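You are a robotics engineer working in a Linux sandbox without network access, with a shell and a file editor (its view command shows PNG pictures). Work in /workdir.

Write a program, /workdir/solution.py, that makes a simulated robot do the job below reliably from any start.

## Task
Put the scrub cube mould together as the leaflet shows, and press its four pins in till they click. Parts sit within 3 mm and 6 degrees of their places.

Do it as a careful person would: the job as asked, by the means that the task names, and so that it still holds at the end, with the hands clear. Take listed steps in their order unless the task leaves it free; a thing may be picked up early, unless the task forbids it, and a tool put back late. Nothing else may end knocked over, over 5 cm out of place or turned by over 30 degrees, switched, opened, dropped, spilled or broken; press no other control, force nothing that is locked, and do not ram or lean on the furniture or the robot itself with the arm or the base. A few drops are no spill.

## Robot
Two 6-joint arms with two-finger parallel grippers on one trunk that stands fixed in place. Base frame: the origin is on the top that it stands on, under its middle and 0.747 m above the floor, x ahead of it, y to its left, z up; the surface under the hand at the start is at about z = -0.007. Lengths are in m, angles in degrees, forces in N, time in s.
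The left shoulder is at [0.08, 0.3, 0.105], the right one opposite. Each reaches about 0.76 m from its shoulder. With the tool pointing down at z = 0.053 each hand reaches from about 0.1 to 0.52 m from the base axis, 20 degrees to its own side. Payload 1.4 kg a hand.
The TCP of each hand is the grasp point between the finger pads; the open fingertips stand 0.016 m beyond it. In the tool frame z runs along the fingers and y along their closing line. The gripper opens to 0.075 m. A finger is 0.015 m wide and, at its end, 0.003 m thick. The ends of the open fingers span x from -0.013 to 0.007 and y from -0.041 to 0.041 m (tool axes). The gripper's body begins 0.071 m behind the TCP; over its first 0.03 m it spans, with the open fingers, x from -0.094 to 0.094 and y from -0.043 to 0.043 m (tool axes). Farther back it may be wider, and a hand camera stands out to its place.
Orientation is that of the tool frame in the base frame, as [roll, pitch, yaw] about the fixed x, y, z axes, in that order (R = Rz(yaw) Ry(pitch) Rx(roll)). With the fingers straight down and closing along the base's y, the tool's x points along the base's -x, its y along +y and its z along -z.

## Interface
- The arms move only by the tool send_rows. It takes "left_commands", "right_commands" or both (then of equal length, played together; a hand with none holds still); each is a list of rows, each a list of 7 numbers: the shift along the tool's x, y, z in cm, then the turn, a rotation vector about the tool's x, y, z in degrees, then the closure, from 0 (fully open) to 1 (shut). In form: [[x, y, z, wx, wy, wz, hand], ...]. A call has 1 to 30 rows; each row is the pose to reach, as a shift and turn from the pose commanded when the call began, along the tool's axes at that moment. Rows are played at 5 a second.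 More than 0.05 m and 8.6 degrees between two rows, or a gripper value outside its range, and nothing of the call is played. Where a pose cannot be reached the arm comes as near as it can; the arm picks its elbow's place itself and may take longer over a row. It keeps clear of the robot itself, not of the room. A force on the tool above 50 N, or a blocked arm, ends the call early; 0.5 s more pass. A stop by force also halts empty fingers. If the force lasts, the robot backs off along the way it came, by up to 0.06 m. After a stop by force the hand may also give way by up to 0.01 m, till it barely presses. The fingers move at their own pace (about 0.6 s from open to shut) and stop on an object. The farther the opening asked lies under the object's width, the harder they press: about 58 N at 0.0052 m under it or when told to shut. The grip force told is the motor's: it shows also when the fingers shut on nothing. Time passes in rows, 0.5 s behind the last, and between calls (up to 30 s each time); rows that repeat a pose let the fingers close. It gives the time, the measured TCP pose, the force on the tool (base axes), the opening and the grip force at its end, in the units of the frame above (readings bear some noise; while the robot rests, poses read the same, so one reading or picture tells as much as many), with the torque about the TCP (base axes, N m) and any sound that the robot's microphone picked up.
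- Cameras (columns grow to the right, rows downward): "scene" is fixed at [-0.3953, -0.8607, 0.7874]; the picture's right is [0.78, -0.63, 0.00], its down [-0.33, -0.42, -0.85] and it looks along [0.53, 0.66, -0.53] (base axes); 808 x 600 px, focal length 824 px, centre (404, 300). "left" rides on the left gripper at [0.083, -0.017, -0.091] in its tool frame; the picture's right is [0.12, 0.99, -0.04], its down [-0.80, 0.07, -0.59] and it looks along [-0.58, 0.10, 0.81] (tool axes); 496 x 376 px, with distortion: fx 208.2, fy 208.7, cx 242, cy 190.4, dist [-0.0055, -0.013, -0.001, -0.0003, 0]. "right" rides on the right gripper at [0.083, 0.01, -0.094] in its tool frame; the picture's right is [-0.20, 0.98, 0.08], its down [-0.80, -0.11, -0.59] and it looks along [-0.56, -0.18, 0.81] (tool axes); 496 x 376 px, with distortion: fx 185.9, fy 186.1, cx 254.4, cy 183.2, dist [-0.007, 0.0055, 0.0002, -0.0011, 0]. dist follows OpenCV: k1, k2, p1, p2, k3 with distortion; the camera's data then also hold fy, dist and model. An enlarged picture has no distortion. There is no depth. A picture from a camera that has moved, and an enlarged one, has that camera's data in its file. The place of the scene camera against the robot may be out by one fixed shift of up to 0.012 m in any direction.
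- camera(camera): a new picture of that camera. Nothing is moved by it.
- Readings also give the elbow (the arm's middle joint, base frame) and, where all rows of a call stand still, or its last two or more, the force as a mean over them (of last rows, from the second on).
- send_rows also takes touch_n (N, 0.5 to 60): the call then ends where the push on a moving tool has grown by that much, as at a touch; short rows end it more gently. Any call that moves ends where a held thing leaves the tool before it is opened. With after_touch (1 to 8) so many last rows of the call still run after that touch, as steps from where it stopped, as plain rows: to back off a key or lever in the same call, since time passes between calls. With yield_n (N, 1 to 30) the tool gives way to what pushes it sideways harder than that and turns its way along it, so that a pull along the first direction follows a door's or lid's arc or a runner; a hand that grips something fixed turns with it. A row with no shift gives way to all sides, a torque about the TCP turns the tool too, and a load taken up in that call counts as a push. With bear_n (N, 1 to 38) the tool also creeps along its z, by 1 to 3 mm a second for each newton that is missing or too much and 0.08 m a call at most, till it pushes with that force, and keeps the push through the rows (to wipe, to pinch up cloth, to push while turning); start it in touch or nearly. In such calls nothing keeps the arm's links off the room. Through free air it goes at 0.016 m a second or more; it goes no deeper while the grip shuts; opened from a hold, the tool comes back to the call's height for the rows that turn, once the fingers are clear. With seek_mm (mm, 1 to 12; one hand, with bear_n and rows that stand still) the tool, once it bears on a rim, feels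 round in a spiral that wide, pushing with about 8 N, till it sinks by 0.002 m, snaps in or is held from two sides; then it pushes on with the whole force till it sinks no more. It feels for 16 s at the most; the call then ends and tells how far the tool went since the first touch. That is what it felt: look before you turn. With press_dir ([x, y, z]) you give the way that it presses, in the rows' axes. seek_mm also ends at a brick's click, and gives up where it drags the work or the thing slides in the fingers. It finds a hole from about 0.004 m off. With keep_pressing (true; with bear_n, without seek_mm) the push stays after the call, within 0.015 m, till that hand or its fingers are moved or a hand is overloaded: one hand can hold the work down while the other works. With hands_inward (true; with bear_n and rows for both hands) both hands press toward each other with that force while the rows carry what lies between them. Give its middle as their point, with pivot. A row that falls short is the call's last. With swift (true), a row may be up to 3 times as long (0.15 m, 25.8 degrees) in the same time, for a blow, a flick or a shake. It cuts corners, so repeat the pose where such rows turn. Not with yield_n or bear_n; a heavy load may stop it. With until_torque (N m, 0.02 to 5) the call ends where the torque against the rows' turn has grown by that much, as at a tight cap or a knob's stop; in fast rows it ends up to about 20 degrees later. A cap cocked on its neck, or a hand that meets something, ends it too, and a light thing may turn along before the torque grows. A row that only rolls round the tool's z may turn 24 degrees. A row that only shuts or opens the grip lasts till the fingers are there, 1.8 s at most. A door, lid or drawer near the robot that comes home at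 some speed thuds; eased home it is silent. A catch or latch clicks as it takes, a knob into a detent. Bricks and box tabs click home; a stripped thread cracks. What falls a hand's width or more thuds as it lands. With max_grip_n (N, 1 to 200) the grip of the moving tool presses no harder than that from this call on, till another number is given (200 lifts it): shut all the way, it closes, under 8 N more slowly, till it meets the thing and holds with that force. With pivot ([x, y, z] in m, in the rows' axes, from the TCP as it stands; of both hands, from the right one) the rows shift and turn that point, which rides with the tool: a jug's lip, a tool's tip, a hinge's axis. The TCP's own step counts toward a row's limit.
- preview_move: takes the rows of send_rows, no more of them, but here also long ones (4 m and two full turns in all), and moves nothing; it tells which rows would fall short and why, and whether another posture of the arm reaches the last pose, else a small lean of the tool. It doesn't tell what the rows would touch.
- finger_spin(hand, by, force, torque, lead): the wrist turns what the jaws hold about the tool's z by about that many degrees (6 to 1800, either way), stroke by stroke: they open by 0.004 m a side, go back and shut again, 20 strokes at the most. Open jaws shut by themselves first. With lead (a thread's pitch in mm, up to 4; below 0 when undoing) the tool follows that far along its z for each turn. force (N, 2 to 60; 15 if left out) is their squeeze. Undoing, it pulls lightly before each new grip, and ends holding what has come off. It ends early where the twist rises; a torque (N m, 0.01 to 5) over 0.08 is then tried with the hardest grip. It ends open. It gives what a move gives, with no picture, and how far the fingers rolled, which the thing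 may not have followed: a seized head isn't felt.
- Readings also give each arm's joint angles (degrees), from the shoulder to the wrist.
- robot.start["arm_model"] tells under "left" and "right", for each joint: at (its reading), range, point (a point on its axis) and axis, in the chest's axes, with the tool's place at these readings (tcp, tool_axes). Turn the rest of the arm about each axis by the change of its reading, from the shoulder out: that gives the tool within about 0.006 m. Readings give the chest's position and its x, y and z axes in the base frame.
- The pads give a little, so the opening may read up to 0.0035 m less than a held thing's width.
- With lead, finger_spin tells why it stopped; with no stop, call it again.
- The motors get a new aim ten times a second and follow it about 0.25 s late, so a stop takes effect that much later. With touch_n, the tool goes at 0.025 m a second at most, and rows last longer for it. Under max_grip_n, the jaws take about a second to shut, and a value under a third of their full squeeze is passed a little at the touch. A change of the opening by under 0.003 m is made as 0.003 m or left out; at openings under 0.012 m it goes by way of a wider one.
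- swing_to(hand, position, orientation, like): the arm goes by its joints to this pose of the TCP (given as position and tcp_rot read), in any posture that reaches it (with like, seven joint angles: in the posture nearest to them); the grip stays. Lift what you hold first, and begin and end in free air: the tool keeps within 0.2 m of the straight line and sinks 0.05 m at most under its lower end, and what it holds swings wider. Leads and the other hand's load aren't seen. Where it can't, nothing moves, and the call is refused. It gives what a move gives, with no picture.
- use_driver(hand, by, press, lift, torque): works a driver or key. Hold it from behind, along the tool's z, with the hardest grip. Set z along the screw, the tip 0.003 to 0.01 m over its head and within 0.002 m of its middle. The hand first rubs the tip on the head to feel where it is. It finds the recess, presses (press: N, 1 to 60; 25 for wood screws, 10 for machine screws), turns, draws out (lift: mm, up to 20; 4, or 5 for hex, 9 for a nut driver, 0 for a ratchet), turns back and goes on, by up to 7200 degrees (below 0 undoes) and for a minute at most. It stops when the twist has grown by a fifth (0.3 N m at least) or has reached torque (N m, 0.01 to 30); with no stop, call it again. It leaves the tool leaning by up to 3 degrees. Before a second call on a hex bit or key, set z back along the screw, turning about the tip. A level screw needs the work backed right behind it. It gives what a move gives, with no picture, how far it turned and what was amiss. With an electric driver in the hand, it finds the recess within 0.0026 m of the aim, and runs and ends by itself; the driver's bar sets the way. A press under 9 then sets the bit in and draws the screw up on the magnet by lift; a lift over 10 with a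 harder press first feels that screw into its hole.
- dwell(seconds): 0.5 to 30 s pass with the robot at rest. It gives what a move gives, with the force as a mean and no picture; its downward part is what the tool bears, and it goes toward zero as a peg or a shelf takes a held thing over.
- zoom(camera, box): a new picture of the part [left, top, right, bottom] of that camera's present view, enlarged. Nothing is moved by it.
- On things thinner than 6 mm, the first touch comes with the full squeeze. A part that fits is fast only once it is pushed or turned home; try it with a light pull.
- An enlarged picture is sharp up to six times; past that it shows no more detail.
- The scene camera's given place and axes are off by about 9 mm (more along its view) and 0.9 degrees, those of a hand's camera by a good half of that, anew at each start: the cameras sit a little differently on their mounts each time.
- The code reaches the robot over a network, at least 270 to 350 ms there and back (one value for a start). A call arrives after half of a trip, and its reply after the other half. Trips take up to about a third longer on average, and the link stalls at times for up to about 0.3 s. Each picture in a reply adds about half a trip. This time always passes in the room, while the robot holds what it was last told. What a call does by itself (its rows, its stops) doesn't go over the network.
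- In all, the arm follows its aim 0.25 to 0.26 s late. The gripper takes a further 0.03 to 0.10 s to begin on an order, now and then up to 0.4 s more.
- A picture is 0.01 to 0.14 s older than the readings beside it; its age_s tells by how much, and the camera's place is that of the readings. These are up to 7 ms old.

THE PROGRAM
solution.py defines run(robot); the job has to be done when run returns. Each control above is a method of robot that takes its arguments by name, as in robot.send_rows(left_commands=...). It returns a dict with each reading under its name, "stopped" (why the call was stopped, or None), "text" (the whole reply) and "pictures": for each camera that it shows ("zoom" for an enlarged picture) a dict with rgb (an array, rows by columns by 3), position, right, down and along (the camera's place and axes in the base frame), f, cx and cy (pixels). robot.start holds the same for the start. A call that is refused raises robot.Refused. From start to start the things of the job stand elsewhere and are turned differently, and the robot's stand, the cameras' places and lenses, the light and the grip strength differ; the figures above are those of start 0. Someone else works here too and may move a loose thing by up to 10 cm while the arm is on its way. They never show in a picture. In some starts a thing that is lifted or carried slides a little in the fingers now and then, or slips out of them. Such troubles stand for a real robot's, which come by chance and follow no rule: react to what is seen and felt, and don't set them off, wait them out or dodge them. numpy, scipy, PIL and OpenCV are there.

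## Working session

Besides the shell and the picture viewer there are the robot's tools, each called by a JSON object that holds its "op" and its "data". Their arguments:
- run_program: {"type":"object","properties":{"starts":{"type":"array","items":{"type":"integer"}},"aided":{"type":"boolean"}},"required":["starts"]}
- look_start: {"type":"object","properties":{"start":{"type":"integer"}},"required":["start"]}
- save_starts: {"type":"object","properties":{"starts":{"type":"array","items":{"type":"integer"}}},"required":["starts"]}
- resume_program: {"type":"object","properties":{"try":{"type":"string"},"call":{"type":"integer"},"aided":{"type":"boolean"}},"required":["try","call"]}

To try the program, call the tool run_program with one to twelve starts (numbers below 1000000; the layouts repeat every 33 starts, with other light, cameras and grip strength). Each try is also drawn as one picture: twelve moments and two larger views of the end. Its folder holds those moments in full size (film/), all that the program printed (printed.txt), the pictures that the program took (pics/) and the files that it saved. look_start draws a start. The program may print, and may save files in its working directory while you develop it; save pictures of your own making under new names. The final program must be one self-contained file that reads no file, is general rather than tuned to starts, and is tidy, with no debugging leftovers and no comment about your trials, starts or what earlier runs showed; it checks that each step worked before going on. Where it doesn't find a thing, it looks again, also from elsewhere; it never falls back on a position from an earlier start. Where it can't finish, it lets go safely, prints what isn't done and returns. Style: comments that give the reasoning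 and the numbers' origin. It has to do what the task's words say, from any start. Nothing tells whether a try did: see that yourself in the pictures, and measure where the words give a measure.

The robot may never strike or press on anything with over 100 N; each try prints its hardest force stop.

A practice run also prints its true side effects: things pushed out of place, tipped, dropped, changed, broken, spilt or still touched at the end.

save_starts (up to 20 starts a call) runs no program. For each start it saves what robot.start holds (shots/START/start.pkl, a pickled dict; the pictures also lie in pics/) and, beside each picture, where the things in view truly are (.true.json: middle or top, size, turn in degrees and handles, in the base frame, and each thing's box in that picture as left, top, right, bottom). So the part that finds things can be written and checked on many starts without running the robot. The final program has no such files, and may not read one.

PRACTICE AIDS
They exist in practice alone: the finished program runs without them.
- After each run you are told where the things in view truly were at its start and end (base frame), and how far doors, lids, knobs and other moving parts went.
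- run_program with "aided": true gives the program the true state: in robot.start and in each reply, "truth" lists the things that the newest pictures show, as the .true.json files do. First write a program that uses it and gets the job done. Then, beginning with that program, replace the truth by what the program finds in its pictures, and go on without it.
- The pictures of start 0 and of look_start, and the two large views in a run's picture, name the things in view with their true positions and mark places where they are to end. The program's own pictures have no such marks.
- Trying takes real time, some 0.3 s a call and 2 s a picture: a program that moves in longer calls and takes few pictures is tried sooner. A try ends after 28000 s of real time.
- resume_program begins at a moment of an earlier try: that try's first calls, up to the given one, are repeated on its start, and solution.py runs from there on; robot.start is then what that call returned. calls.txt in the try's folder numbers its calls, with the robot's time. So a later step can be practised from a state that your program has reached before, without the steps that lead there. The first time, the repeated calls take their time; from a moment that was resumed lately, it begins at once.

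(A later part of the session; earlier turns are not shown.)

```bash
cd /workdir && cat src/c_vision.py src/d_arm.py
```

```text
# ---------------------------------------------------------------- pictures

def colour_strength(rgb, colour):
    """Grows with the light on a face of this colour, and is nil on other colours."""
    r, g, b = rgb[..., 0], rgb[..., 1], rgb[..., 2]
    if colour == "any":
        strength = 20 * np.sqrt(rgb + 10)
    elif colour == "white":
        strength = (r + g + b) / 3 - 0.7 * (rgb.max(-1) - rgb.min(-1))
    elif colour == "black":
        strength = 255 - rgb.max(-1)
    elif colour == "purple":
        strength = np.minimum(b - g, 4 * (r - g))
    elif colour == "green":
        strength = g - np.maximum(r, b)
    elif colour == "blue":
        strength = np.minimum(b - r, 4 * np.minimum(g - r, b - g))
    elif colour == "yellow":
        strength = np.minimum(g, 3 * r - 2 * g) - b
    else:
        strength = r - g - np.abs(g - b)
    return np.maximum(strength, 0)


class Picture:
    def __init__(self, data, gains=(1, 1, 1)):
        self.rgb = data["rgb"].astype(np.float32) * np.float32(gains)
        self.size = np.array(self.rgb.shape[1::-1])
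        self.f, self.centre = data["f"], np.array([data["cx"], data["cy"]]) - 0.5
        axes = np.c_[data["right"], data["down"], data["along"]]
        self.pose = frame(Rotation.from_matrix(axes).as_matrix(), data["position"])
        self.hidden = np.zeros(self.rgb.shape[:2], np.uint8)
        self.maps = {}
        self.index = dbg_index()

    def strength(self, colour, blur=0.6):
        if (colour, blur) not in self.maps:
            self.maps[colour, blur] = colour_strength(cv2.GaussianBlur(self.rgb, (0, 0), blur), colour)
        return self.maps[colour, blur]

    def pixels(self, in_camera):
        return in_camera[..., :2] / np.maximum(in_camera[..., 2:], 0.005) * self.f + self.centre

    def project(self, points):
        return self.pixels(apply(inv(self.pose), points))

    def ray(self, uv):
        return unit(self.pose[:3, :3] @ np.r_[(np.asarray(uv) - self.centre) / self.f, 1.0])

    def hide(self, in_camera, margin):
        """Mark what a convex piece of the gripper covers; the fingertips are about 0.13 m from the camera."""
        hull = cv2.convexHull(np.int32(self.pixels(in_camera).round()))
        cv2.fillConvexPoly(self.hidden, hull, 1)
        cv2.polylines(self.hidden, [hull], True, 1, round(2 * margin / 0.13 * self.f) + 1)

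    def shows(self, uv, margin=3):
        inside = np.all((uv > margin) & (uv < self.size - 1 - margin), -1)
        at = np.clip(uv, 0, self.size - 1).round().astype(int)
        return inside & (self.hidden[at[..., 1], at[..., 0]] == 0)


def sample(image, uv):
    flat = np.float32(uv).reshape(-1, uv.shape[-2], 2)
    values = cv2.remap(image, flat, None, cv2.INTER_LINEAR, borderMode=cv2.BORDER_REPLICATE)
    return values.reshape(uv.shape[:-1] + image.shape[2:])


def blocked(eyes, points, boxes):
    """Which sight lines to the points, from one eye or from one each, pass through one of the boxes."""
    rays, eyes = points - eyes, np.reshape(eyes, (-1, 1, 3))
    rays = np.where(np.abs(rays) < 1e-9, 1e-9, rays)[:, None]
    a, b = (boxes[:, 0] + 0.2 * MM - eyes) / rays, (boxes[:, 1] - 0.2 * MM - eyes) / rays
    enter, leave = np.minimum(a, b).max(2), np.maximum(a, b).min(2)
    return np.any((enter < leave) & (enter < 1) & (leave > 0), 1)


class Outline:
    """The edge points of a shape that a picture should show, with the way in which its colour falls off at each."""

    def __init__(self, picture, shape, pose, others=()):
        self.picture, self.colour = picture, shape.colour
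        eye = apply(inv(pose), picture.pose[:3, 3])
        sight = eye - shape.points
        front1, front2 = (shape.n1 * sight).sum(1) > 0, (shape.n2 * sight).sum(1) > 0
        # Light comes from above: of two visible faces the one that looks more upward is the brighter.
        brighter = (shape.n1 - shape.n2) @ pose[Z, :3]
        convex = (shape.into1 * shape.n2).sum(1) < 0
        crease = (shape.n1 * shape.n2).sum(1) < 0.75 if shape.name == "pin" else np.abs(brighter) > 0.5
        use = np.where(front1 & front2, crease, (front1 | front2) & convex)
        points = apply(pose, shape.points)
        index = np.flatnonzero(use & picture.shows(picture.project(points)))
        index = index[~blocked(eye, shape.points[index], shape.boxes)]
        for other, other_pose in others:
            # Other parts are taken a little thick, as an edge right beside one can't be told from that part's own.
            boxes = other.boxes + np.array([[-MM], [MM]]) * (other.name != "base")
            index = index[~blocked(apply(inv(other_pose), picture.pose[:3, 3]), apply(inv(other_pose), points[index]), boxes)]
        self.points, points = shape.points[index], points[index]
        self.uv = picture.project(points)
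        into = np.where(np.where(front1 & front2, brighter > 0, front1)[:, None], shape.into1, shape.into2)
        along, into = (picture.project(points + MM * way[index] @ pose[:3, :3].T) - self.uv for way in (shape.along, into))
        normals = unit(along[:, ::-1] * (1, -1))
        self.normals = normals * np.where((normals * into).sum(1) > 0, -1, 1)[:, None]

    def match(self, reach):
        """Look up to reach pixels across each edge for the place where the colour falls off most."""
        self.found = np.zeros(len(self.uv), bool)
        self.target = np.zeros(len(self.uv))
        if len(self.uv) < 5:
            return self
        step = 0.5 if reach <= 6 else 1.0
        offsets = np.arange(-reach - 2 * step, reach + 2.1 * step, step)
        # A pin is glossy and its shaft grey, so once its red has been found, any change of colour marks its edges.
        glossy = self.colour == "red" and reach <= 6
        image = self.picture.strength("any", 0.9) if glossy else self.picture.strength(self.colour, 0.6 if reach <= 6 else 1.2)
        profile = sample(image, self.uv[:, None] + offsets[:, None] * self.normals[:, None])
        fall = (profile[:, :-2] - profile[:, 2:]) / (2 * step)
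        fall = norm(fall) - 1 if glossy else fall
        middle, offsets = fall[:, 1:-1], offsets[2:-2]
        peaks = np.where((middle >= fall[:, :-2]) & (middle >= fall[:, 2:]), middle, 0)
        best = (peaks * np.exp(-0.7 * (offsets / reach) ** 2)).argmax(1)
        rows = np.arange(len(best))
        a, b, c = fall[rows, best], peaks[rows, best], fall[rows, best + 2]
        shift = offsets[best] + step * np.clip(0.5 * (c - a) / np.maximum(2 * b - a - c, 1e-6), -0.5, 0.5)
        self.found = b > max(2.5, 0.12 * np.percentile(b, 85))
        self.target = (self.uv * self.normals).sum(1) + shift
        return self

    def misses(self, pose):
        """Pixels by which the matched edges are missed with the shape at this pose."""
        return ((self.picture.project(apply(pose, self.points)) * self.normals).sum(1) - self.target)[self.found]


# Pixels. Neighbouring points of an edge err alike, so each counts for less than its own scatter of 0.3 would say.
EDGE_NOISE = 1.2


def fit(pictures, members, guess, doubts, reach, others=()):
    """Lay the edges of a rigid group of shapes on those in the pictures.

    members and others are lists of (shape, pose), the members' poses in the group's frame; others only hide things.
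    doubts tells how far the guess may be out along and about its own axes (mm, degrees), reach how far from the
    guess edges are looked for (mm). Gives the group's pose and the share of its edges that were found there.
    """
    # A seventh unknown is the part of a pixel by which blur and shading make every outline too wide or too narrow.
    prior = np.diag(np.r_[doubts * np.repeat([MM, DEG], 3), 0.5] ** -2.0)
    pixels = reach * MM * max(picture.f / norm(picture.pose[:3, 3] - guess[:3, 3]) for picture in pictures)
    reaches = [*np.geomspace(max(pixels, 3), 2.5, 2 + round(2 * math.log(max(pixels, 3) / 2.5))), 2.5]
    x = np.zeros(7)
    for pixels in reaches:
        placed = [(shape, guess @ motion(x) @ offset) for shape, offset in members]
        outlines = [(Outline(picture, *placed[i], [*placed[:i], *placed[i + 1:], *others]).match(pixels), members[i][1])
                    for picture in pictures for i in range(len(members))]

        def misses(x):
            pose = guess @ motion(x)
            return np.concatenate([outline.misses(pose @ offset) for outline, offset in outlines]) + x[6]

        for _ in range(3):
            missed = misses(x)
            slopes = np.stack([(misses(x + step) - missed) / 1e-6 for step in 1e-6 * np.eye(7)])
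            weighted = slopes / (1 + (2.5 * missed / pixels) ** 2) ** 2 / EDGE_NOISE ** 2
            x -= np.linalg.solve(weighted @ slopes.T + prior, weighted @ missed + prior @ x)
    keep("fit", x=x, guess=guess, doubts=doubts, reach=reach, members=[(s.name, p) for s, p in members], others=[(s.name, p) for s, p in others], uv=[(o.picture.index, np.float32(o.uv), o.found) for o, _ in outlines])
    return guess @ motion(x), np.sum(1 / (1 + (misses(x) / 1.4) ** 4)) / max(20, sum(len(outline.uv) for outline, _ in outlines))


def best_of(fits):
    return max(fits, key=lambda result: result[1])


def best_fit(pictures, shape, guesses, doubts, reach, others=()):
    return best_of(fit(pictures, [Part(shape, np.eye(4))], guess, doubts, reach, others) for guess in guesses)


def fit_near(pictures, members, guess, doubts, reach, others=()):
    """A fit that, while poor, is begun again from places all round, for as long as that makes it better."""
    best = fit(pictures, members, guess, doubts, reach, others)
    while best[1] < 0.8:
        guesses = guess @ frame(origin=reach * MM * np.r_[np.eye(3), -np.eye(3)])
        guess, share = best_of(fit(pictures, members, near, doubts, reach, others) for near in guesses)
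        if share < best[1] + 0.02:
            break
        best = guess, share
    return best


SIGHT = 0.43  # farther off than this, a divider is under two pixels thick
TABLE = ((0.0, -0.6), (0.46, 0.8))  # the part of the table that the arms reach, short of the leaflet


def on_table(points):
    return np.all((points[..., :2] > TABLE[0]) & (points[..., :2] < TABLE[1]), -1)


def sweep(picture, image, height, pitch, yaws, respond, least, count):
    """Search a level plane of the table for a pattern, at these yaws.

    respond gets the image laid on the plane, pitch apart and NaN where unseen, and scores each place. Gives the best
    places that score more than least and lie well apart, as (score, pose).
    """
    seen = np.where(picture.hidden > 0, np.nan, image).astype(np.float32)
    table = grid(np.arange(TABLE[0][X], TABLE[1][X], 0.02), np.arange(TABLE[0][Y], TABLE[1][Y], 0.02), [height]).T
    table = table[picture.shows(picture.project(table))]
    peaks = []
    for yaw in yaws if len(table) else ():
        corners = apply(turn(Z, -yaw), table)
        plane = turn(Z, yaw) @ frame(origin=corners.min(0) - (0.02, 0.02, 0))
        to_camera = (inv(picture.pose) @ plane)[:3, [X, Y, 3]] * (pitch, pitch, 1)
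        to_pixels = np.array([[picture.f, 0, picture.centre[0]], [0, picture.f, picture.centre[1]], [0, 0, 1]]) @ to_camera
        size = ((np.ptp(corners[:, :2], axis=0) + 0.04) / pitch).astype(int)
        scores = respond(cv2.warpPerspective(seen, to_pixels, size, flags=cv2.INTER_LINEAR | cv2.WARP_INVERSE_MAP,
                                             borderValue=math.nan))
        rows, columns = np.nonzero((scores == cv2.dilate(scores, np.ones((9, 25)))) & (scores > least))
        places = apply(plane, np.c_[columns, rows, 0 * rows] * pitch)
        peaks += zip(scores[rows, columns][on_table(places)], places[on_table(places)], itertools.repeat(yaw))
    best = []
    for score, place, yaw in sorted(peaks, key=lambda peak: -peak[0]):
        if len(best) < count and all(np.any(np.abs(apply(inv(pose), place)[:2]) > (0.11, 0.008)) for _, pose in best):
            best.append((score, shift(*place) @ turn(Z, yaw)))
    return best


# ---------------------------------------------------------------- the arms

# From arm_model, with the upper arm upright, the forearm level and the tool down: for each joint the step from the
# joint before, its axis, and its reading in that posture. The seven readings include one of a joint that isn't there.
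JOINTS = [0, 1, 3, 4, 5, 6]
SHOULDER_REACH, UPPER_ARM, FOREARM, WRIST_DROP = 0.02, 0.264, (0.245, 0.060), 0.074
LINKS = [(shift(), Z), (shift(x=SHOULDER_REACH), Y), (shift(z=UPPER_ARM), Y), (shift(FOREARM[0], 0, FOREARM[1]), Y),
         (shift(z=-WRIST_DROP), X), (shift(), Z)]
UPRIGHT = np.array([0, 0, 90, 90, 90, 0]) * DEG
WRIST_TO_TOOL = shift(-0.044, 0, -0.1663) @ turn(Y, math.pi)
FULL_OPENING = 0.075
FINGERTIP = 0.016
TIPS = (0, 0, FINGERTIP)
# The links' weights (link, centre, kg) are estimates; how far each joint sags beyond its reading for each N m of
# their torque was fitted to hand-camera pictures of the base.
WEIGHTS = [(1, (0, 0, 0.132), 1.2), (2, (0.122, 0, 0.03), 0.9), (3, (0.04, 0, -0.074), 0.45), (4, (0, 0, -0.035), 0.35),
           (5, (0, 0, -0.086), 0.6)]
SAG = np.array([0, 0.08, 0.08, 0.38, 0.8, 0]) * DEG
STIFFNESS = np.array([80, 80, 80, 10, 10, 10])  # N m for each radian that a joint lags its command, measured by pressing


class Arm:
    """One arm. Poses given to it and told by it are true ones, as far as its calibration knows."""

    def __init__(self, robot, hand):
        self.robot, self.hand = robot, hand
        start, side = robot.start, 1 if hand == "left" else -1
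        model = start["arm_model"][hand]
        self.senses = np.array([-side, 1, 1, 1, side, side])
        self.limits = np.array(model["range"])[JOINTS] * DEG
        self.shoulder = shift(model["point"][0][X], model["point"][0][Y], start["chest position"][Z])
        self.joint_errors, self.mount_error, self.foot_error = np.zeros(6), np.eye(4), np.eye(4)
        self.calibrated, self.gains = False, np.ones(3)
        self.opening, self.held, self.hold = FULL_OPENING, None, None  # hold: the held part's pose in the tool
        self.command, self.heard_click = None, False
        self.read(start)
        self.lens = self.full_view = Picture(start["pictures"][hand])
        self.told_mount = inv(self.reading) @ self.lens.pose

    def links(self, joints):
        """The frames of the six links and of the tool."""
        angles, frames = (joints - UPRIGHT) * self.senses, [self.shoulder]
        for i, (step, axis) in enumerate(LINKS):
            frames.append(frames[-1] @ step @ turn(axis, angles[..., i]))
        return frames[1:] + [frames[-1] @ WRIST_TO_TOOL]

    def pose_at(self, joints):
        return self.links(joints)[-1]

    def joints_for(self, pose):
        """The one posture, elbow up, that the joints' ranges may allow; NaN where the arm is too short."""
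        wrist = inv(self.shoulder) @ pose @ inv(WRIST_TO_TOOL)
        heading = np.arctan2(wrist[..., Y, 3], wrist[..., X, 3])
        w = turn(Z, -heading) @ wrist
        pitch, roll = np.arctan2(w[..., 0, 2], w[..., 2, 2]), -np.arcsin(np.clip(w[..., 1, 2], -1, 1))
        spin = np.arctan2(w[..., 1, 0], w[..., 1, 1])
        out, up = w[..., X, 3] - SHOULDER_REACH + WRIST_DROP * np.sin(pitch), w[..., Z, 3] + WRIST_DROP * np.cos(pitch)
        span = np.hypot(out, up)
        cosine = (UPPER_ARM ** 2 + span ** 2 - norm(FOREARM) ** 2) / (2 * UPPER_ARM * span)
        upper = np.arctan2(out, up) - np.where(np.abs(cosine) < 1, np.arccos(np.clip(cosine, -1, 1)), np.nan)
        fore = math.atan2(FOREARM[1], FOREARM[0]) - np.arctan2(up - UPPER_ARM * np.cos(upper), out - UPPER_ARM * np.sin(upper))
        return np.stack([heading, upper, fore - upper, pitch - fore, roll, spin], -1) * self.senses + UPRIGHT

    def slack(self, joints):
        """How far a true posture is from the nearest end of a joint's range."""
        read = joints - self.joint_errors
        return np.nan_to_num(np.minimum(read - self.limits[:, 0], self.limits[:, 1] - read).min(-1), nan=-1.0)

    def torques(self, joints, loads):
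        """The torques about the joints from forces on the links, each given as (link, point in it, force)."""
        links, torques = self.links(joints), np.zeros(6)
        origins = np.array([link[:3, 3] for link in links[:6]])
        axes = np.array([link[:3, axis] for link, (_, axis) in zip(links, LINKS)]) * self.senses[:, None]
        for link, point, force in loads:
            torques += (np.cross(apply(links[link], point) - origins, force) * axes).sum(1) * (np.arange(6) <= link)
        return torques

    def sag(self, joints):
        return SAG * self.torques(joints, [(link, centre, (0, 0, -9.81 * mass)) for link, centre, mass in WEIGHTS])

    @property
    def joints(self):
        read = self.joints_for(self.reading)
        return read + self.joint_errors + self.sag(read)

    @property
    def pose(self):
        return self.pose_at(self.joints)

    @property
    def mount(self):
        return self.told_mount @ self.mount_error

    def reading_for(self, joints):
        read = joints - self.joint_errors
        return self.pose_at(read - self.sag(read))

    def read(self, reply):
        axes = Rotation.from_euler("xyz", reply[self.hand + "_tcp_rot"], degrees=True).as_matrix()
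        self.reading = self.foot_error @ frame(axes, reply[self.hand + "_position"])
        self.width, self.force = reply[self.hand + "_gripper_width"], np.array(reply[self.hand + "_force"])
        self.heard_click |= any(word in str(reply.get("heard")) for word in ("click", "snap"))
        self.reply = reply

    def anchor(self):
        """Rows count from the commanded pose, which isn't told, at the start or after a stop; this sets it."""
        self.command, told = self.reading, inv(self.foot_error) @ self.reading
        angles = Rotation.from_matrix(told[:3, :3]).as_euler("xyz", degrees=True)
        self.read(self.robot.swing_to(hand=self.hand, position=told[:3, 3].tolist(), orientation=angles.tolist()))

    def restand(self, change):
        """Take it that the whole arm stands this much elsewhere on the table."""
        self.foot_error, self.shoulder, self.reading, self.command = (
            change @ pose for pose in (self.foot_error, self.shoulder, self.reading, self.command))

    def play(self, commands, **options):
        """Send these commanded poses as rows."""
        if self.command is None:
            self.anchor()
        # A way that begins where the tool is may begin more than a row's length from where it was told to be.
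        commands = [*straight(self.command, commands[0], 0.04, 8 * DEG), *commands[1:]]
        # Twenty rows turn by less than half a turn, so their rotation vectors don't wrap round.
        for first in range(0, len(commands), 20):
            part = np.array(commands[first:first + 20])
            steps = twist(inv(self.command) @ part)
            rows = np.c_[steps[:, :3] * 100, steps[:, 3:] / DEG, np.full(len(part), 1 - self.opening / FULL_OPENING)]
            self.read(self.robot.send_rows(**{self.hand + "_commands": rows.tolist()}, **options))
            self.command = part[-1]
            if self.reply["stopped"] or "out of reach" in self.reply["text"]:
                dbg("STOP", self.reply["stopped"], [l for l in self.reply["text"].split("\n") if not l.startswith(("left_", "right_", "chest", "time"))])
                self.command = None
                raise Setback(f"the {self.hand} arm was stopped: {self.reply['stopped'] or 'out of reach'}")

    def steps(self, start, end, length=0.03, angle=7 * DEG):
        """Postures on the joints' straight way, with the tool moving no farther than this between them."""
        poses = self.pose_at(np.linspace(start, end, 11))
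        moves = twist(inv(poses[:-1]) @ poses[1:])
        count = math.ceil(10 * max(norm(moves[:, :3]).max() / length, norm(moves[:, 3:]).max() / angle) + 1e-6)
        return np.linspace(start, end, count + 1)[1:]

    def follow(self, postures):
        way = np.concatenate([self.steps(a, b) for a, b in zip([self.joints] + postures, postures)])
        self.play([self.reading_for(joints) for joints in (*way, way[-1], way[-1])])
        # After a long turn the wrist may still be on its way.
        for _ in range(3):
            if norm(gap(self.reading, self.command)[3:]) > 1.7 * DEG:
                self.play([self.command] * 2)

    def slide(self, goal, step=0.01):
        """Go straight to a nearby pose."""
        postures = self.joints_for(straight(self.pose, goal, step, 5 * DEG))
        if self.slack(postures).min() < 0:
            raise Setback(f"the {self.hand} arm doesn't reach")
        self.play([self.reading_for(joints) for joints in postures])

    def nudge(self, goal):
        """Make up for the millimetres by which friction keeps the tool from its command."""
        # Correcting it all, or the least tilt, would only make the sticking joints hunt.
        way = gap(self.pose, goal)
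        way[3:5] *= np.abs(way[3:5]) > 0.6 * DEG
        self.play([nudged(self.command, 0.8 * way)])

    def sink(self, goal, beyond):
        """Lower the command slowly to this far under the goal's height, keeping the side steps that nudges have added."""
        depth = self.command[Z, 3] - self.reading[Z, 3] + self.pose[Z, 3] - goal[Z, 3] + beyond
        self.play(straight(self.command, shift(z=-depth) @ self.command, 0.003, DEG))

    def push(self, command, forces):
        """Command the soft joints so far beyond this pose that the fingertips press down with each force in turn."""
        joints = self.joints_for(command)
        lead = self.torques(joints, [(6, TIPS, (0, 0, -1))]) / STIFFNESS
        self.play(self.pose_at(np.clip(joints + np.outer(forces, lead), *(self.limits + (DEG, -DEG)).T)))

    def tips_under(self, force):
        """Where the fingertips are while they press down with this force, under which the joints give unread."""
        return apply(self.pose_at(self.joints + SAG * self.torques(self.joints, [(6, TIPS, (0, 0, force))])), TIPS)

    def set_opening(self, opening, **options):
        if self.command is None:
            self.anchor()
        self.opening = opening
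        self.play([self.command] * 3, **options)

    def would_see(self, joints, points):
        """Which of the points the camera shows well in each posture."""
        in_camera = apply(inv(self.pose_at(joints) @ self.mount), points)
        return self.full_view.shows(self.full_view.pixels(in_camera), 12) & (norm(in_camera) < SIGHT)

    def look(self, around=None):
        """A picture without distortion; enlarged to show little more than these points, if any are given."""
        size = self.lens.size
        low, high = np.zeros(2), size
        if around is not None:
            uv = self.lens.pixels(apply(inv(self.pose @ self.mount), around))
            part = size * np.clip(((np.ptp(uv, axis=0) + 30) / size).max(), 1 / 5, 1)
            low = np.clip((uv.min(0) + uv.max(0) - part) / 2, 0, size - part)
            high = low + part
        reply = self.robot.zoom(camera=self.hand, box=[int(v) for v in (*low, *high)])
        picture = Picture(reply["pictures"]["zoom"], self.gains)
        self.reading = self.foot_error @ picture.pose @ inv(self.told_mount)
        picture.pose = self.pose @ self.mount
        for piece in gripper_pieces(self.width):
            if around is not None and self.held is not None:
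                # Of what lies between the fingers, only their fronts hide anything.
                picture.hide(apply(inv(self.mount), piece[piece[:, X] > 0]), 0.5 * MM)
            else:
                picture.hide(apply(inv(self.mount), piece), 1.5 * MM if self.calibrated else 6 * MM)
        if around is None:
            self.full_view = picture
        keep("pic", pose=picture.pose, gains=self.gains, mount=self.mount, width=self.width, hand=self.hand, hidden=np.packbits(picture.hidden))
        return picture


def finger_section(z):
    """A finger at this z of the tool, measured on pictures (mm): its front, its back and its thickness."""
    return 7.0, np.interp(z, (-63, -52, -10, 16), (-88, -88, -27, -4)), np.interp(z, (-63, -53, -11, 16), (24, 24, 7.7, 3))


def gripper_pieces(width):
    """The corners of convex pieces that make up what the hand's camera sees of its gripper."""
    pieces = [grid((-92, 11), (-50, 50), (-88, -58)).T * MM]
    for side, ends in itertools.product((-1, 1), ((16, -11), (-11, -53, -63))):
        pieces.append(np.array([(x, side * (width / 2 / MM + y), z) for z in ends for x in finger_section(z)[:2]
                                for y in (0, finger_section(z)[2] + 1)]) * MM)
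    return pieces
```

```bash
cd /workdir && cat src/e_room.py src/f_find.py
```

```text
# ---------------------------------------------------------------- keeping clear

FAR = 0.03  # clearances beyond this aren't told apart
SLACK = 2 * DEG  # kept from the joints' ends, for corrections
# Spheres round the arm's links (link, x, y, z, radius), from pictures of the robot and from where preview_move has
# the hand meet the arm. The first five make up the upper arm.
LINK_SPHERES = [(1, 0, 0, 0, 0.045), *[(1, 0, 0, z, 0.033) for z in (0.05, 0.1, 0.15, 0.2)], (2, 0.17, 0, 0.06, 0.04),
                (3, 0, 0, 0, 0.048), (3, 0.068, 0, -0.074, 0.042), (4, 0, 0, 0, 0.04), (5, 0, 0, -0.055, 0.036)]
FOOT = ((-0.04, -0.11, -0.2), (0.04, 0.11, -0.04))  # an arm's foot, about its shoulder
# What stands in the same place at every start, as (pose, low corner, high corner): the post between the arms, and
# a leaning wall in front of the leaflet and the other things at the back of the table.
FIXTURES = [(shift(), (-0.3, -0.055, -0.1), (0.055, 0.055, 1.0)),
            (shift(x=0.47) @ turn(Y, 25 * DEG), (0, -1, -0.1), (0.5, 1, 0.6))]


def gripper_spheres(arm, width):
    """Spheres (x, y, z, radius) that fill the fingers, the gripper's body and the camera, in the tool's frame."""
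    spheres = [(x, y, -77, 17) for x in (-78, -54, -30, -6) for y in (-28, 0, 28)]
    for side, z in itertools.product((-1, 1), (15, 12, 9, 6, 3, 0, -4, -8, -13, -19, -27, -37, -50)):
        front, back, thickness = finger_section(z)
        r = thickness / 2
        spheres += [(x, side * (width / 2 / MM + r), z, r)
                    for x in np.linspace(back + r, front - r, 1 + math.ceil((front - back - 2 * r) / max(4.5, 2.5 * r)))]
    camera = arm.mount[:3, 3] / MM
    spheres += [(*(camera - 8 * arm.mount[:3, Z]), 23), (50, camera[Y] / 2, -112, 18), (15, 0, -112, 18)]
    spheres = np.array(spheres) * MM
    # The fingertips are steered to their place; the rest is the less sure the farther it lies, by the tool's tilt of 2 degrees.
    spheres[:, 3] += 0.04 * norm(spheres[:, :3] - TIPS)
    return spheres


def arm_spheres(arm, joints, width, load=np.zeros((0, 4))):
    """Centres (posture, sphere, xyz) and radii of the spheres round the arm and its load, the arm's own first."""
    links, at_tool = arm.links(joints), np.r_[gripper_spheres(arm, width), load]
    centres = [apply(links[sphere[0]], [sphere[1:4]]) for sphere in LINK_SPHERES] + [apply(links[-1], at_tool[:, :3])]
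    return np.concatenate(centres, 1), np.r_[[sphere[4] for sphere in LINK_SPHERES], at_tool[:, 3]]


def room_round(centres, radii, boxes):
    """For each row of spheres, its least distance to the boxes."""
    distances = np.full(centres.shape[:-1], FAR)
    radii = np.broadcast_to(radii, distances.shape)
    bottoms = centres[..., Z] - radii - FAR
    for pose, low, high in boxes:
        near = bottoms < apply(pose, grid(*zip(low, high)).T)[:, Z].max()
        local = apply(inv(pose), centres[near])
        beyond = np.maximum(low - local, local - high)
        signed = norm(np.maximum(beyond, 0)) + np.minimum(beyond.max(1), 0)
        distances[near] = np.minimum(distances[near], signed - radii[near])
    return distances.min(-1, initial=FAR)


def room_for_hand(arm, poses, width, boxes):
    spheres = gripper_spheres(arm, width)
    return room_round(apply(poses, spheres[:, :3]), spheres[:, 3], boxes)


def clearance(arm, joints, width, boxes, load=np.zeros((0, 4))):
    """For each posture, the least distance of the arm, from its forearm on, and its load to the boxes and the upper arm."""
    rooms = []
    # The robot refuses a posture in which the arm would meet itself by its readings, whatever the truth.
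    for posture, margin in ((joints - arm.joint_errors, 3 * MM), (joints, 0)):
        centres, radii = arm_spheres(arm, posture, width, load)
        rooms += [(norm(centres[:, 5:] - centres[:, k, None]) - radii[5:]).min(1) - radii[k] - margin for k in range(5)]
    return np.min([*rooms, room_round(centres[:, 5:], radii[5:], boxes)], 0)


def load_of(arm):
    return np.zeros((0, 4)) if arm.held is None else np.pad(apply(arm.hold, arm.held.points[::4]), ((0, 0), (0, 1)))


def route(arm, goal, boxes):
    """The corners of a clear way to the goal posture: the straight one, else the shortest of many detours."""
    if arm.slack(goal) < 0:
        raise Setback(f"the {arm.hand} arm doesn't reach")
    start, load = arm.joints, load_of(arm)
    ends = clearance(arm, np.array([start, goal]), arm.width, boxes, load)
    random = np.random.default_rng(0)
    ways = [[goal]]
    for size in np.linspace(4, 45, 400) * DEG:
        aside = size * random.normal(size=6) * (0.5, 1, 1, 1, 0.5, 0.5)
        first, last = np.sort(random.uniform(-0.3, 1.3, 2)).clip(0, 1)
        corners = [start + share * (goal - start) + aside for share in (first, last)]
        ways.append([*np.clip(corners, *(arm.limits + (SLACK, -SLACK)).T + arm.joint_errors), goal])
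    for wanted, growth in ((0.02, 0.2), (0.008, 0.05)):
        for way in ways:
            postures = np.concatenate([arm.steps(a, b, 0.008, 3 * DEG) for a, b in zip([start] + way, way)])
            gone = 0.008 * growth * np.arange(len(postures))
            needed = np.minimum(wanted, np.minimum(ends[0] + gone, ends[1] + gone[::-1]) - 2 * MM)
            if all(np.all(clearance(arm, postures[part], arm.width, boxes, load) > needed[part])
                   for part in (slice(0, None, 5), slice(None))):
                return way
    raise Setback(f"no clear way for the {arm.hand} arm")


def pointing_down(heading, lean=0.0, roll=0.0):
    """The tool's axes with its camera's side toward the heading; a lean swings the fingertips to that side."""
    return turn(Z, heading) @ turn(X, math.pi + roll) @ turn(Y, lean)


def viewpoints(arm, target, distances, boxes):
    """Clear postures that show the target, and the sight line from each."""
    heading, lean, roll, distance = grid(np.arange(0, 360, 15) * DEG, np.arange(-20, 51, 14) * DEG,
                                         np.arange(-28, 29, 14) * DEG, distances)
    postures, sights = np.zeros((0, 6)), np.zeros((0, 3))
    # In the tool's frame: beyond the fingertips is best; near the arm's own foot, beside or between them must do.
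    for k, sight in enumerate(unit([(-0.27, 0, 1), (-0.47, 0, 1), (-0.5, 0.5, 1), (-0.5, -0.5, 1), (-1.0, 0, 1)])):
        if k >= 2 and len(postures) >= 20:
            break
        poses = shift(*target) @ pointing_down(heading, lean, roll) @ frame(origin=-arm.mount[:3, 3] - np.outer(distance, sight))
        joints, lines = arm.joints_for(poses), poses[:, :3, :3] @ sight
        good = np.flatnonzero((arm.slack(joints) > 2 * SLACK) & (lines[:, Z] < -0.7))
        good = good[clearance(arm, joints[good], arm.width, boxes, load_of(arm)) > 0.02]
        postures, sights = np.r_[postures, joints[good]], np.r_[sights, lines[good]]
    if not len(postures):
        raise Setback(f"the {arm.hand} camera can't be brought to look there")
    return postures, sights


# ---------------------------------------------------------------- finding things

def base_guesses(picture, shape, height):
    """Poses at which the picture shows something like the base: a white square with four dark grooves."""
    pitch = 4 * MM
    white = picture.strength("white", 1.0)
    white = np.clip(white / np.percentile(white, 97), 0.5, 1)

    def respond(flat):
        flat, scores = np.nan_to_num(flat, nan=0.75), []
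        for size in (0.9, 1.0, 1.1):
            x, y = np.abs(np.meshgrid(*[np.arange(-35, 36) * pitch / shape.unit / size] * 2))
            beyond = np.maximum(x - BASE_HALF[0], y - BASE_HALF[1])
            grooves = (x < GROOVE_HALF_LENGTH) & np.any([np.abs(y - middle) < 5 for middle, _ in GROOVES], 0)
            top, border = (beyond < 0) & ~grooves, (beyond > 0) & (beyond < 14)
            pattern = 2 * top / top.sum() - border / border.sum() - grooves / grooves.sum()
            scores.append(cv2.filter2D(flat, -1, pattern.astype(np.float32), borderType=cv2.BORDER_REPLICATE))
        return np.max(scores, 0)

    return [pose for _, pose in sweep(picture, white, height, pitch, np.arange(-180, 0, 4) * DEG, respond, 0.1, 3)]


def find_base(picture, shape, height):
    """The pose of the bare base, wherever the picture shows it, or None."""
    for guess in base_guesses(picture, shape, height):
        pose, share = fit([picture], [(shape, np.eye(4))], guess, (10, 10, 30, 4, 4, 4), 14)
        pose, share = fit([picture], [(shape, np.eye(4))], pose, (10, 10, 30, 4, 4, 4), 7)
        if share > 0.82:
            return pose
    return None


def find_fingertips(arm, pictures):
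    """Where the point between the open fingertips lies in the hand's camera."""
    # The fingers stay dark while what lies behind them changes from picture to picture.
    picture = copy.copy(pictures[0])
    picture.rgb, picture.maps = np.max([other.rgb for other in pictures], 0), {}
    picture.pose, picture.hidden = arm.told_mount, 0 * picture.hidden
    guesses = shift(z=np.array([0, -8, 8]) * MM)
    pose, share = best_fit([picture], fingertips_shape(arm.width), guesses, (6, 6, 6, 0.01, 0.01, 0.01), 10)
    dbg("tips", pose[:3, 3] / MM, share)
    return apply(inv(arm.told_mount) @ pose, TIPS) if share > 0.75 else None


def calibrate(arm, sightings, tips, base):
    """Fit the arm's joint and camera errors, the base's pose and the kit's scale to sightings of the base.

    A sighting is a read posture and the pose that a base of scale 1 has in the camera; base is a first guess.
    Gives the base, the scale and the worst miss in standard deviations.
    """
    postures, seen = (np.array(values) for values in zip(*sightings))
    postures = postures + [arm.sag(posture) for posture in postures]
    # How far each may be out: the base's x, y, z and yaw, the scale, the joints' zeros, the camera's seat.
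    spreads = np.r_[0.05, 0.05, 0.01, 10 * DEG, 0.05, [0.8 * DEG] * 3, [2.5 * DEG] * 3, [5 * MM] * 3, [0.35 * DEG] * 3]

    def misses(x):
        x = x * spreads
        cameras = arm.pose_at(postures + x[5:11]) @ arm.told_mount @ motion(x[11:])
        found = cameras @ frame(seen[:, :3, :3], seen[:, :3, 3] * (1 + x[4]))
        base_misses = twist(inv(nudged(base, np.r_[x[:3], 0, 0, x[3]])) @ found) / np.repeat([0.8 * MM, 0.2 * DEG], 3)
        tip_misses = (apply(arm.told_mount @ motion(x[11:]), tips) - TIPS) / (0.3 * MM)
        return np.r_[base_misses.ravel(), tip_misses]

    x = least_squares(lambda x: np.r_[misses(x), x], np.zeros(len(spreads)), loss="soft_l1", f_scale=2.0).x
    worst, x = np.abs(misses(x)).max(), x * spreads
    arm.joint_errors, arm.mount_error = x[5:11], motion(x[11:])
    return nudged(base, np.r_[x[:3], 0, 0, x[3]]), 1 + x[4], worst


def find_plates(picture, shape, floor, others, least=0.5):
    """The plates of this kind that stand on a floor at this height, as (how well they were seen, part)."""
    pitch, yaws = 1.25 * MM, np.arange(0, 180, 2) * DEG
    aside, length = round((shape.thickness / 2 + 4 * MM) / pitch), round(2 * shape.half_length / pitch)

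    def respond(flat):
        # The top edge catches the most light: it is a bar with more of the colour than both its sides, by much more
        # than the tenth that the table's grain makes. What is hidden counts a little for it.
        ridge = (flat - np.maximum(np.roll(flat, aside, 0), np.roll(flat, -aside, 0))) / (flat + 15)
        return cv2.blur(np.nan_to_num(np.clip((ridge - 0.1) / 0.25, -0.3, 1), nan=0.2), (length, 3))

    found = []
    for score, top in sweep(picture, picture.strength(shape.colour), floor + shape.height, pitch, yaws, respond, 0.5, 5):
        guess = top @ shift(z=-shape.height)
        if norm(top[:3, 3] - picture.pose[:3, 3]) < SIGHT and not any(same_place(guess, part.pose) for _, part in found):
            pose, share = fit_standing(picture, shape, guess, [part for part in others if not same_place(guess, part.pose)])
            dbg("  plate", shape.name, pose[:3, 3] / MM, round(yaw_of(pose) / DEG, 1), "score %.2f share %.2f" % (score, share))
            if share > least:
                found.append((score + share, Part(shape, pose)))
    return found


def beyond_ends(part, margin):
    """The two points that lie this far beyond the ends of a plate's top edge."""
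    return apply(part.pose, grid(np.array([-1, 1]) * (part.shape.half_length + margin), [0], [part.shape.height]).T)


def fit_standing(picture, shape, guess, others):
    """Fit an upright plate. Its long edges match wherever it is slid along itself, so several places are tried."""
    return best_fit([picture], shape, guess @ shift(x=np.arange(-24, 25, 8) * MM), (8, 4, 1.5, 0.2, 0.2, 2), 6, others)


def same_place(pose, other):
    """Whether two plates at these poses would stand in each other."""
    return np.all(np.abs(apply(inv(pose), other[:3, 3])[:2]) < (0.11, 0.009))


def red_mask(picture):
    red = cv2.GaussianBlur(picture.rgb[..., 0], (0, 0), 1.0)
    return np.uint8((picture.strength("red", 1.0) > 15 + 0.4 * red) & (picture.hidden == 0))


def red_spots(picture):
    """The middles, in pixels, of the red patches that are large enough to be heads of pins."""
    _, _, stats, middles = cv2.connectedComponentsWithStats(red_mask(picture))
    return middles[1:][stats[1:, cv2.CC_STAT_AREA] > (0.007 / 0.35 * picture.f) ** 2]


def crossing(pictures, spots):
    """The point nearest to the sight lines through these pixels, by how much they miss it, and the pictures shifted
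    so that they don't: two camera places disagree by a millimetre or two, which is many pixels when enlarged."""
    across = [np.eye(3) - np.outer(picture.ray(spot), picture.ray(spot)) for picture, spot in zip(pictures, spots)]
    point = np.linalg.solve(sum(across) + 1e-9 * np.eye(3), sum(a @ picture.pose[:3, 3] for a, picture in zip(across, pictures)))
    steps = [a @ (point - picture.pose[:3, 3]) for a, picture in zip(across, pictures)]
    pictures = [copy.copy(picture) for picture in pictures]
    for picture, step in zip(pictures, steps):
        picture.pose = frame(origin=step) @ picture.pose
    return point, norm(steps).max(), pictures


PIN_DOUBTS = (3, 3, 3, 25, 25, 0.01)


def find_pins(pictures, shape, near, table, others):
    """The poses of the pin nearest to this point and of those that touch it, in two pictures from different sides."""
    crossings = [crossing(pictures, spots) for spots in itertools.product(*map(red_spots, pictures))]
    crossings = [(norm(point[:2] - near[:2]) + 3 * miss, point, shifted) for point, miss, shifted in crossings
                 if miss < 6 * MM and 0 < point[Z] - table < 0.08]
    if not crossings:
        return []
    _, point, pictures = min(crossings, key=lambda choice: choice[0])
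    # Heads that touch make one red patch, so lying pins are also tried all round its middle.
    bearing, out, yaw, tilt = np.c_[[0, 0, 0, 0], grid([0], [0], range(0, 360, 60), [45]), grid([0], [0], range(0, 180, 30), [90]),
                                    grid(range(0, 360, 45), [0.013], range(0, 180, 30), [90])]
    guesses = frame(origin=point) @ turn(Z, bearing * DEG) @ shift(x=out) @ turn(Z, yaw * DEG) @ turn(Y, tilt * DEG)
    fits = [best_fit(pictures, shape, [guess], PIN_DOUBTS, 5, others) for guess in guesses]
    masks, pins = [red_mask(picture) for picture in pictures], []
    for pose, share in sorted(fits, key=lambda result: -result[1]):
        core = apply(pose, grid((-4, 4), (-4, 4), range(-12, 13, 4)).T * shape.unit)
        red = np.mean([sample(mask, picture.project(core)) for mask, picture in zip(masks, pictures)])
        if share > 0.2 and red > (0.8 if pins else 0.5) and all(norm(pose[:3, 3] - pin[:3, 3]) > 0.9 * shape.thickness for pin in pins):
            pose, share = settle_pin(pictures, shape, pose, table, others)
            if share > 0.5:
                pins.append(pose)
    return pins


def settle_pin(pictures, shape, pose, table, others):
    """Refine a rough fit of a pin's head, and find out at which end the shaft is."""
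    alone = [best_fit([picture], shape, [pose], PIN_DOUBTS, 4, others)[0] for picture in pictures]
    point, miss, pictures = crossing(pictures, [picture.project(seen[:3, 3]) for picture, seen in zip(pictures, alone)])
    pose, _ = best_fit(pictures, shape, [frame(pose[:3, :3], point)], PIN_DOUBTS, 3, others)
    ends = [best_fit(pictures, shape, [end], PIN_DOUBTS, 2, others) for end in (pose, pose @ turn(Y, math.pi))]
    evidence = [share + 0.3 * sum(shaft_contrast(picture, shape, end) for picture in pictures) for end, share in ends]
    if abs(pose[Z, Z]) > 0.75:
        # A steep pin stands on its tip if its head is high enough for that.
        evidence = [end[Z, Z] * (pose[Z, 3] - table - 0.026) for end, _ in ends]
    pose, share = ends[np.argmax(evidence)]
    pose[Z, 3] = max(pose[Z, 3], table + 0.4 * shape.thickness)
    dbg("  pin", pose[:3, 3] / MM, pose[:3, Z], np.array([e[1] for e in ends]), np.array(evidence), "miss %.1f" % (miss / MM))
    return unspun(pose), share


def unspun(pose):
    """A pin's pose, turned about the pin's axis till its y is level."""
    x, y, z = pose[:3, Z]
    return frame(origin=pose[:3, 3]) @ turn(Z, math.atan2(y, x)) @ turn(Y, math.atan2(math.hypot(x, y), z))


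def shaft_contrast(picture, shape, pose):
    """How clearly a grey rod stands out from both its sides where this pin's shaft should be."""
    line = apply(pose, np.outer(np.linspace(-21, -32, 8), (0, 0, shape.unit)))
    aside = unit(np.cross(pose[:3, Z], line[0] - picture.pose[:3, 3])) * shape.unit
    steps = np.add.outer((0, SHAFT_RADIUS + 1.5, -SHAFT_RADIUS - 1.5), np.arange(-2, 3))
    uv = picture.project(line + steps[..., None, None] * aside)
    middle, *sides = sample(cv2.GaussianBlur(picture.rgb, (0, 0), 1.2), uv)
    grey = np.ptp(middle, axis=-1) < 0.35 * middle.max(-1)
    # Blue is the colour in which the shaft outshines both the wood and its own shadow on the tray.
    contrast = np.min([middle[..., 2] - side[..., 2] for side in sides], 0) / (middle[..., 2] + 10)
    return np.mean(np.maximum(contrast, 0) * grey * picture.shows(uv).all(0), -1).max()
```

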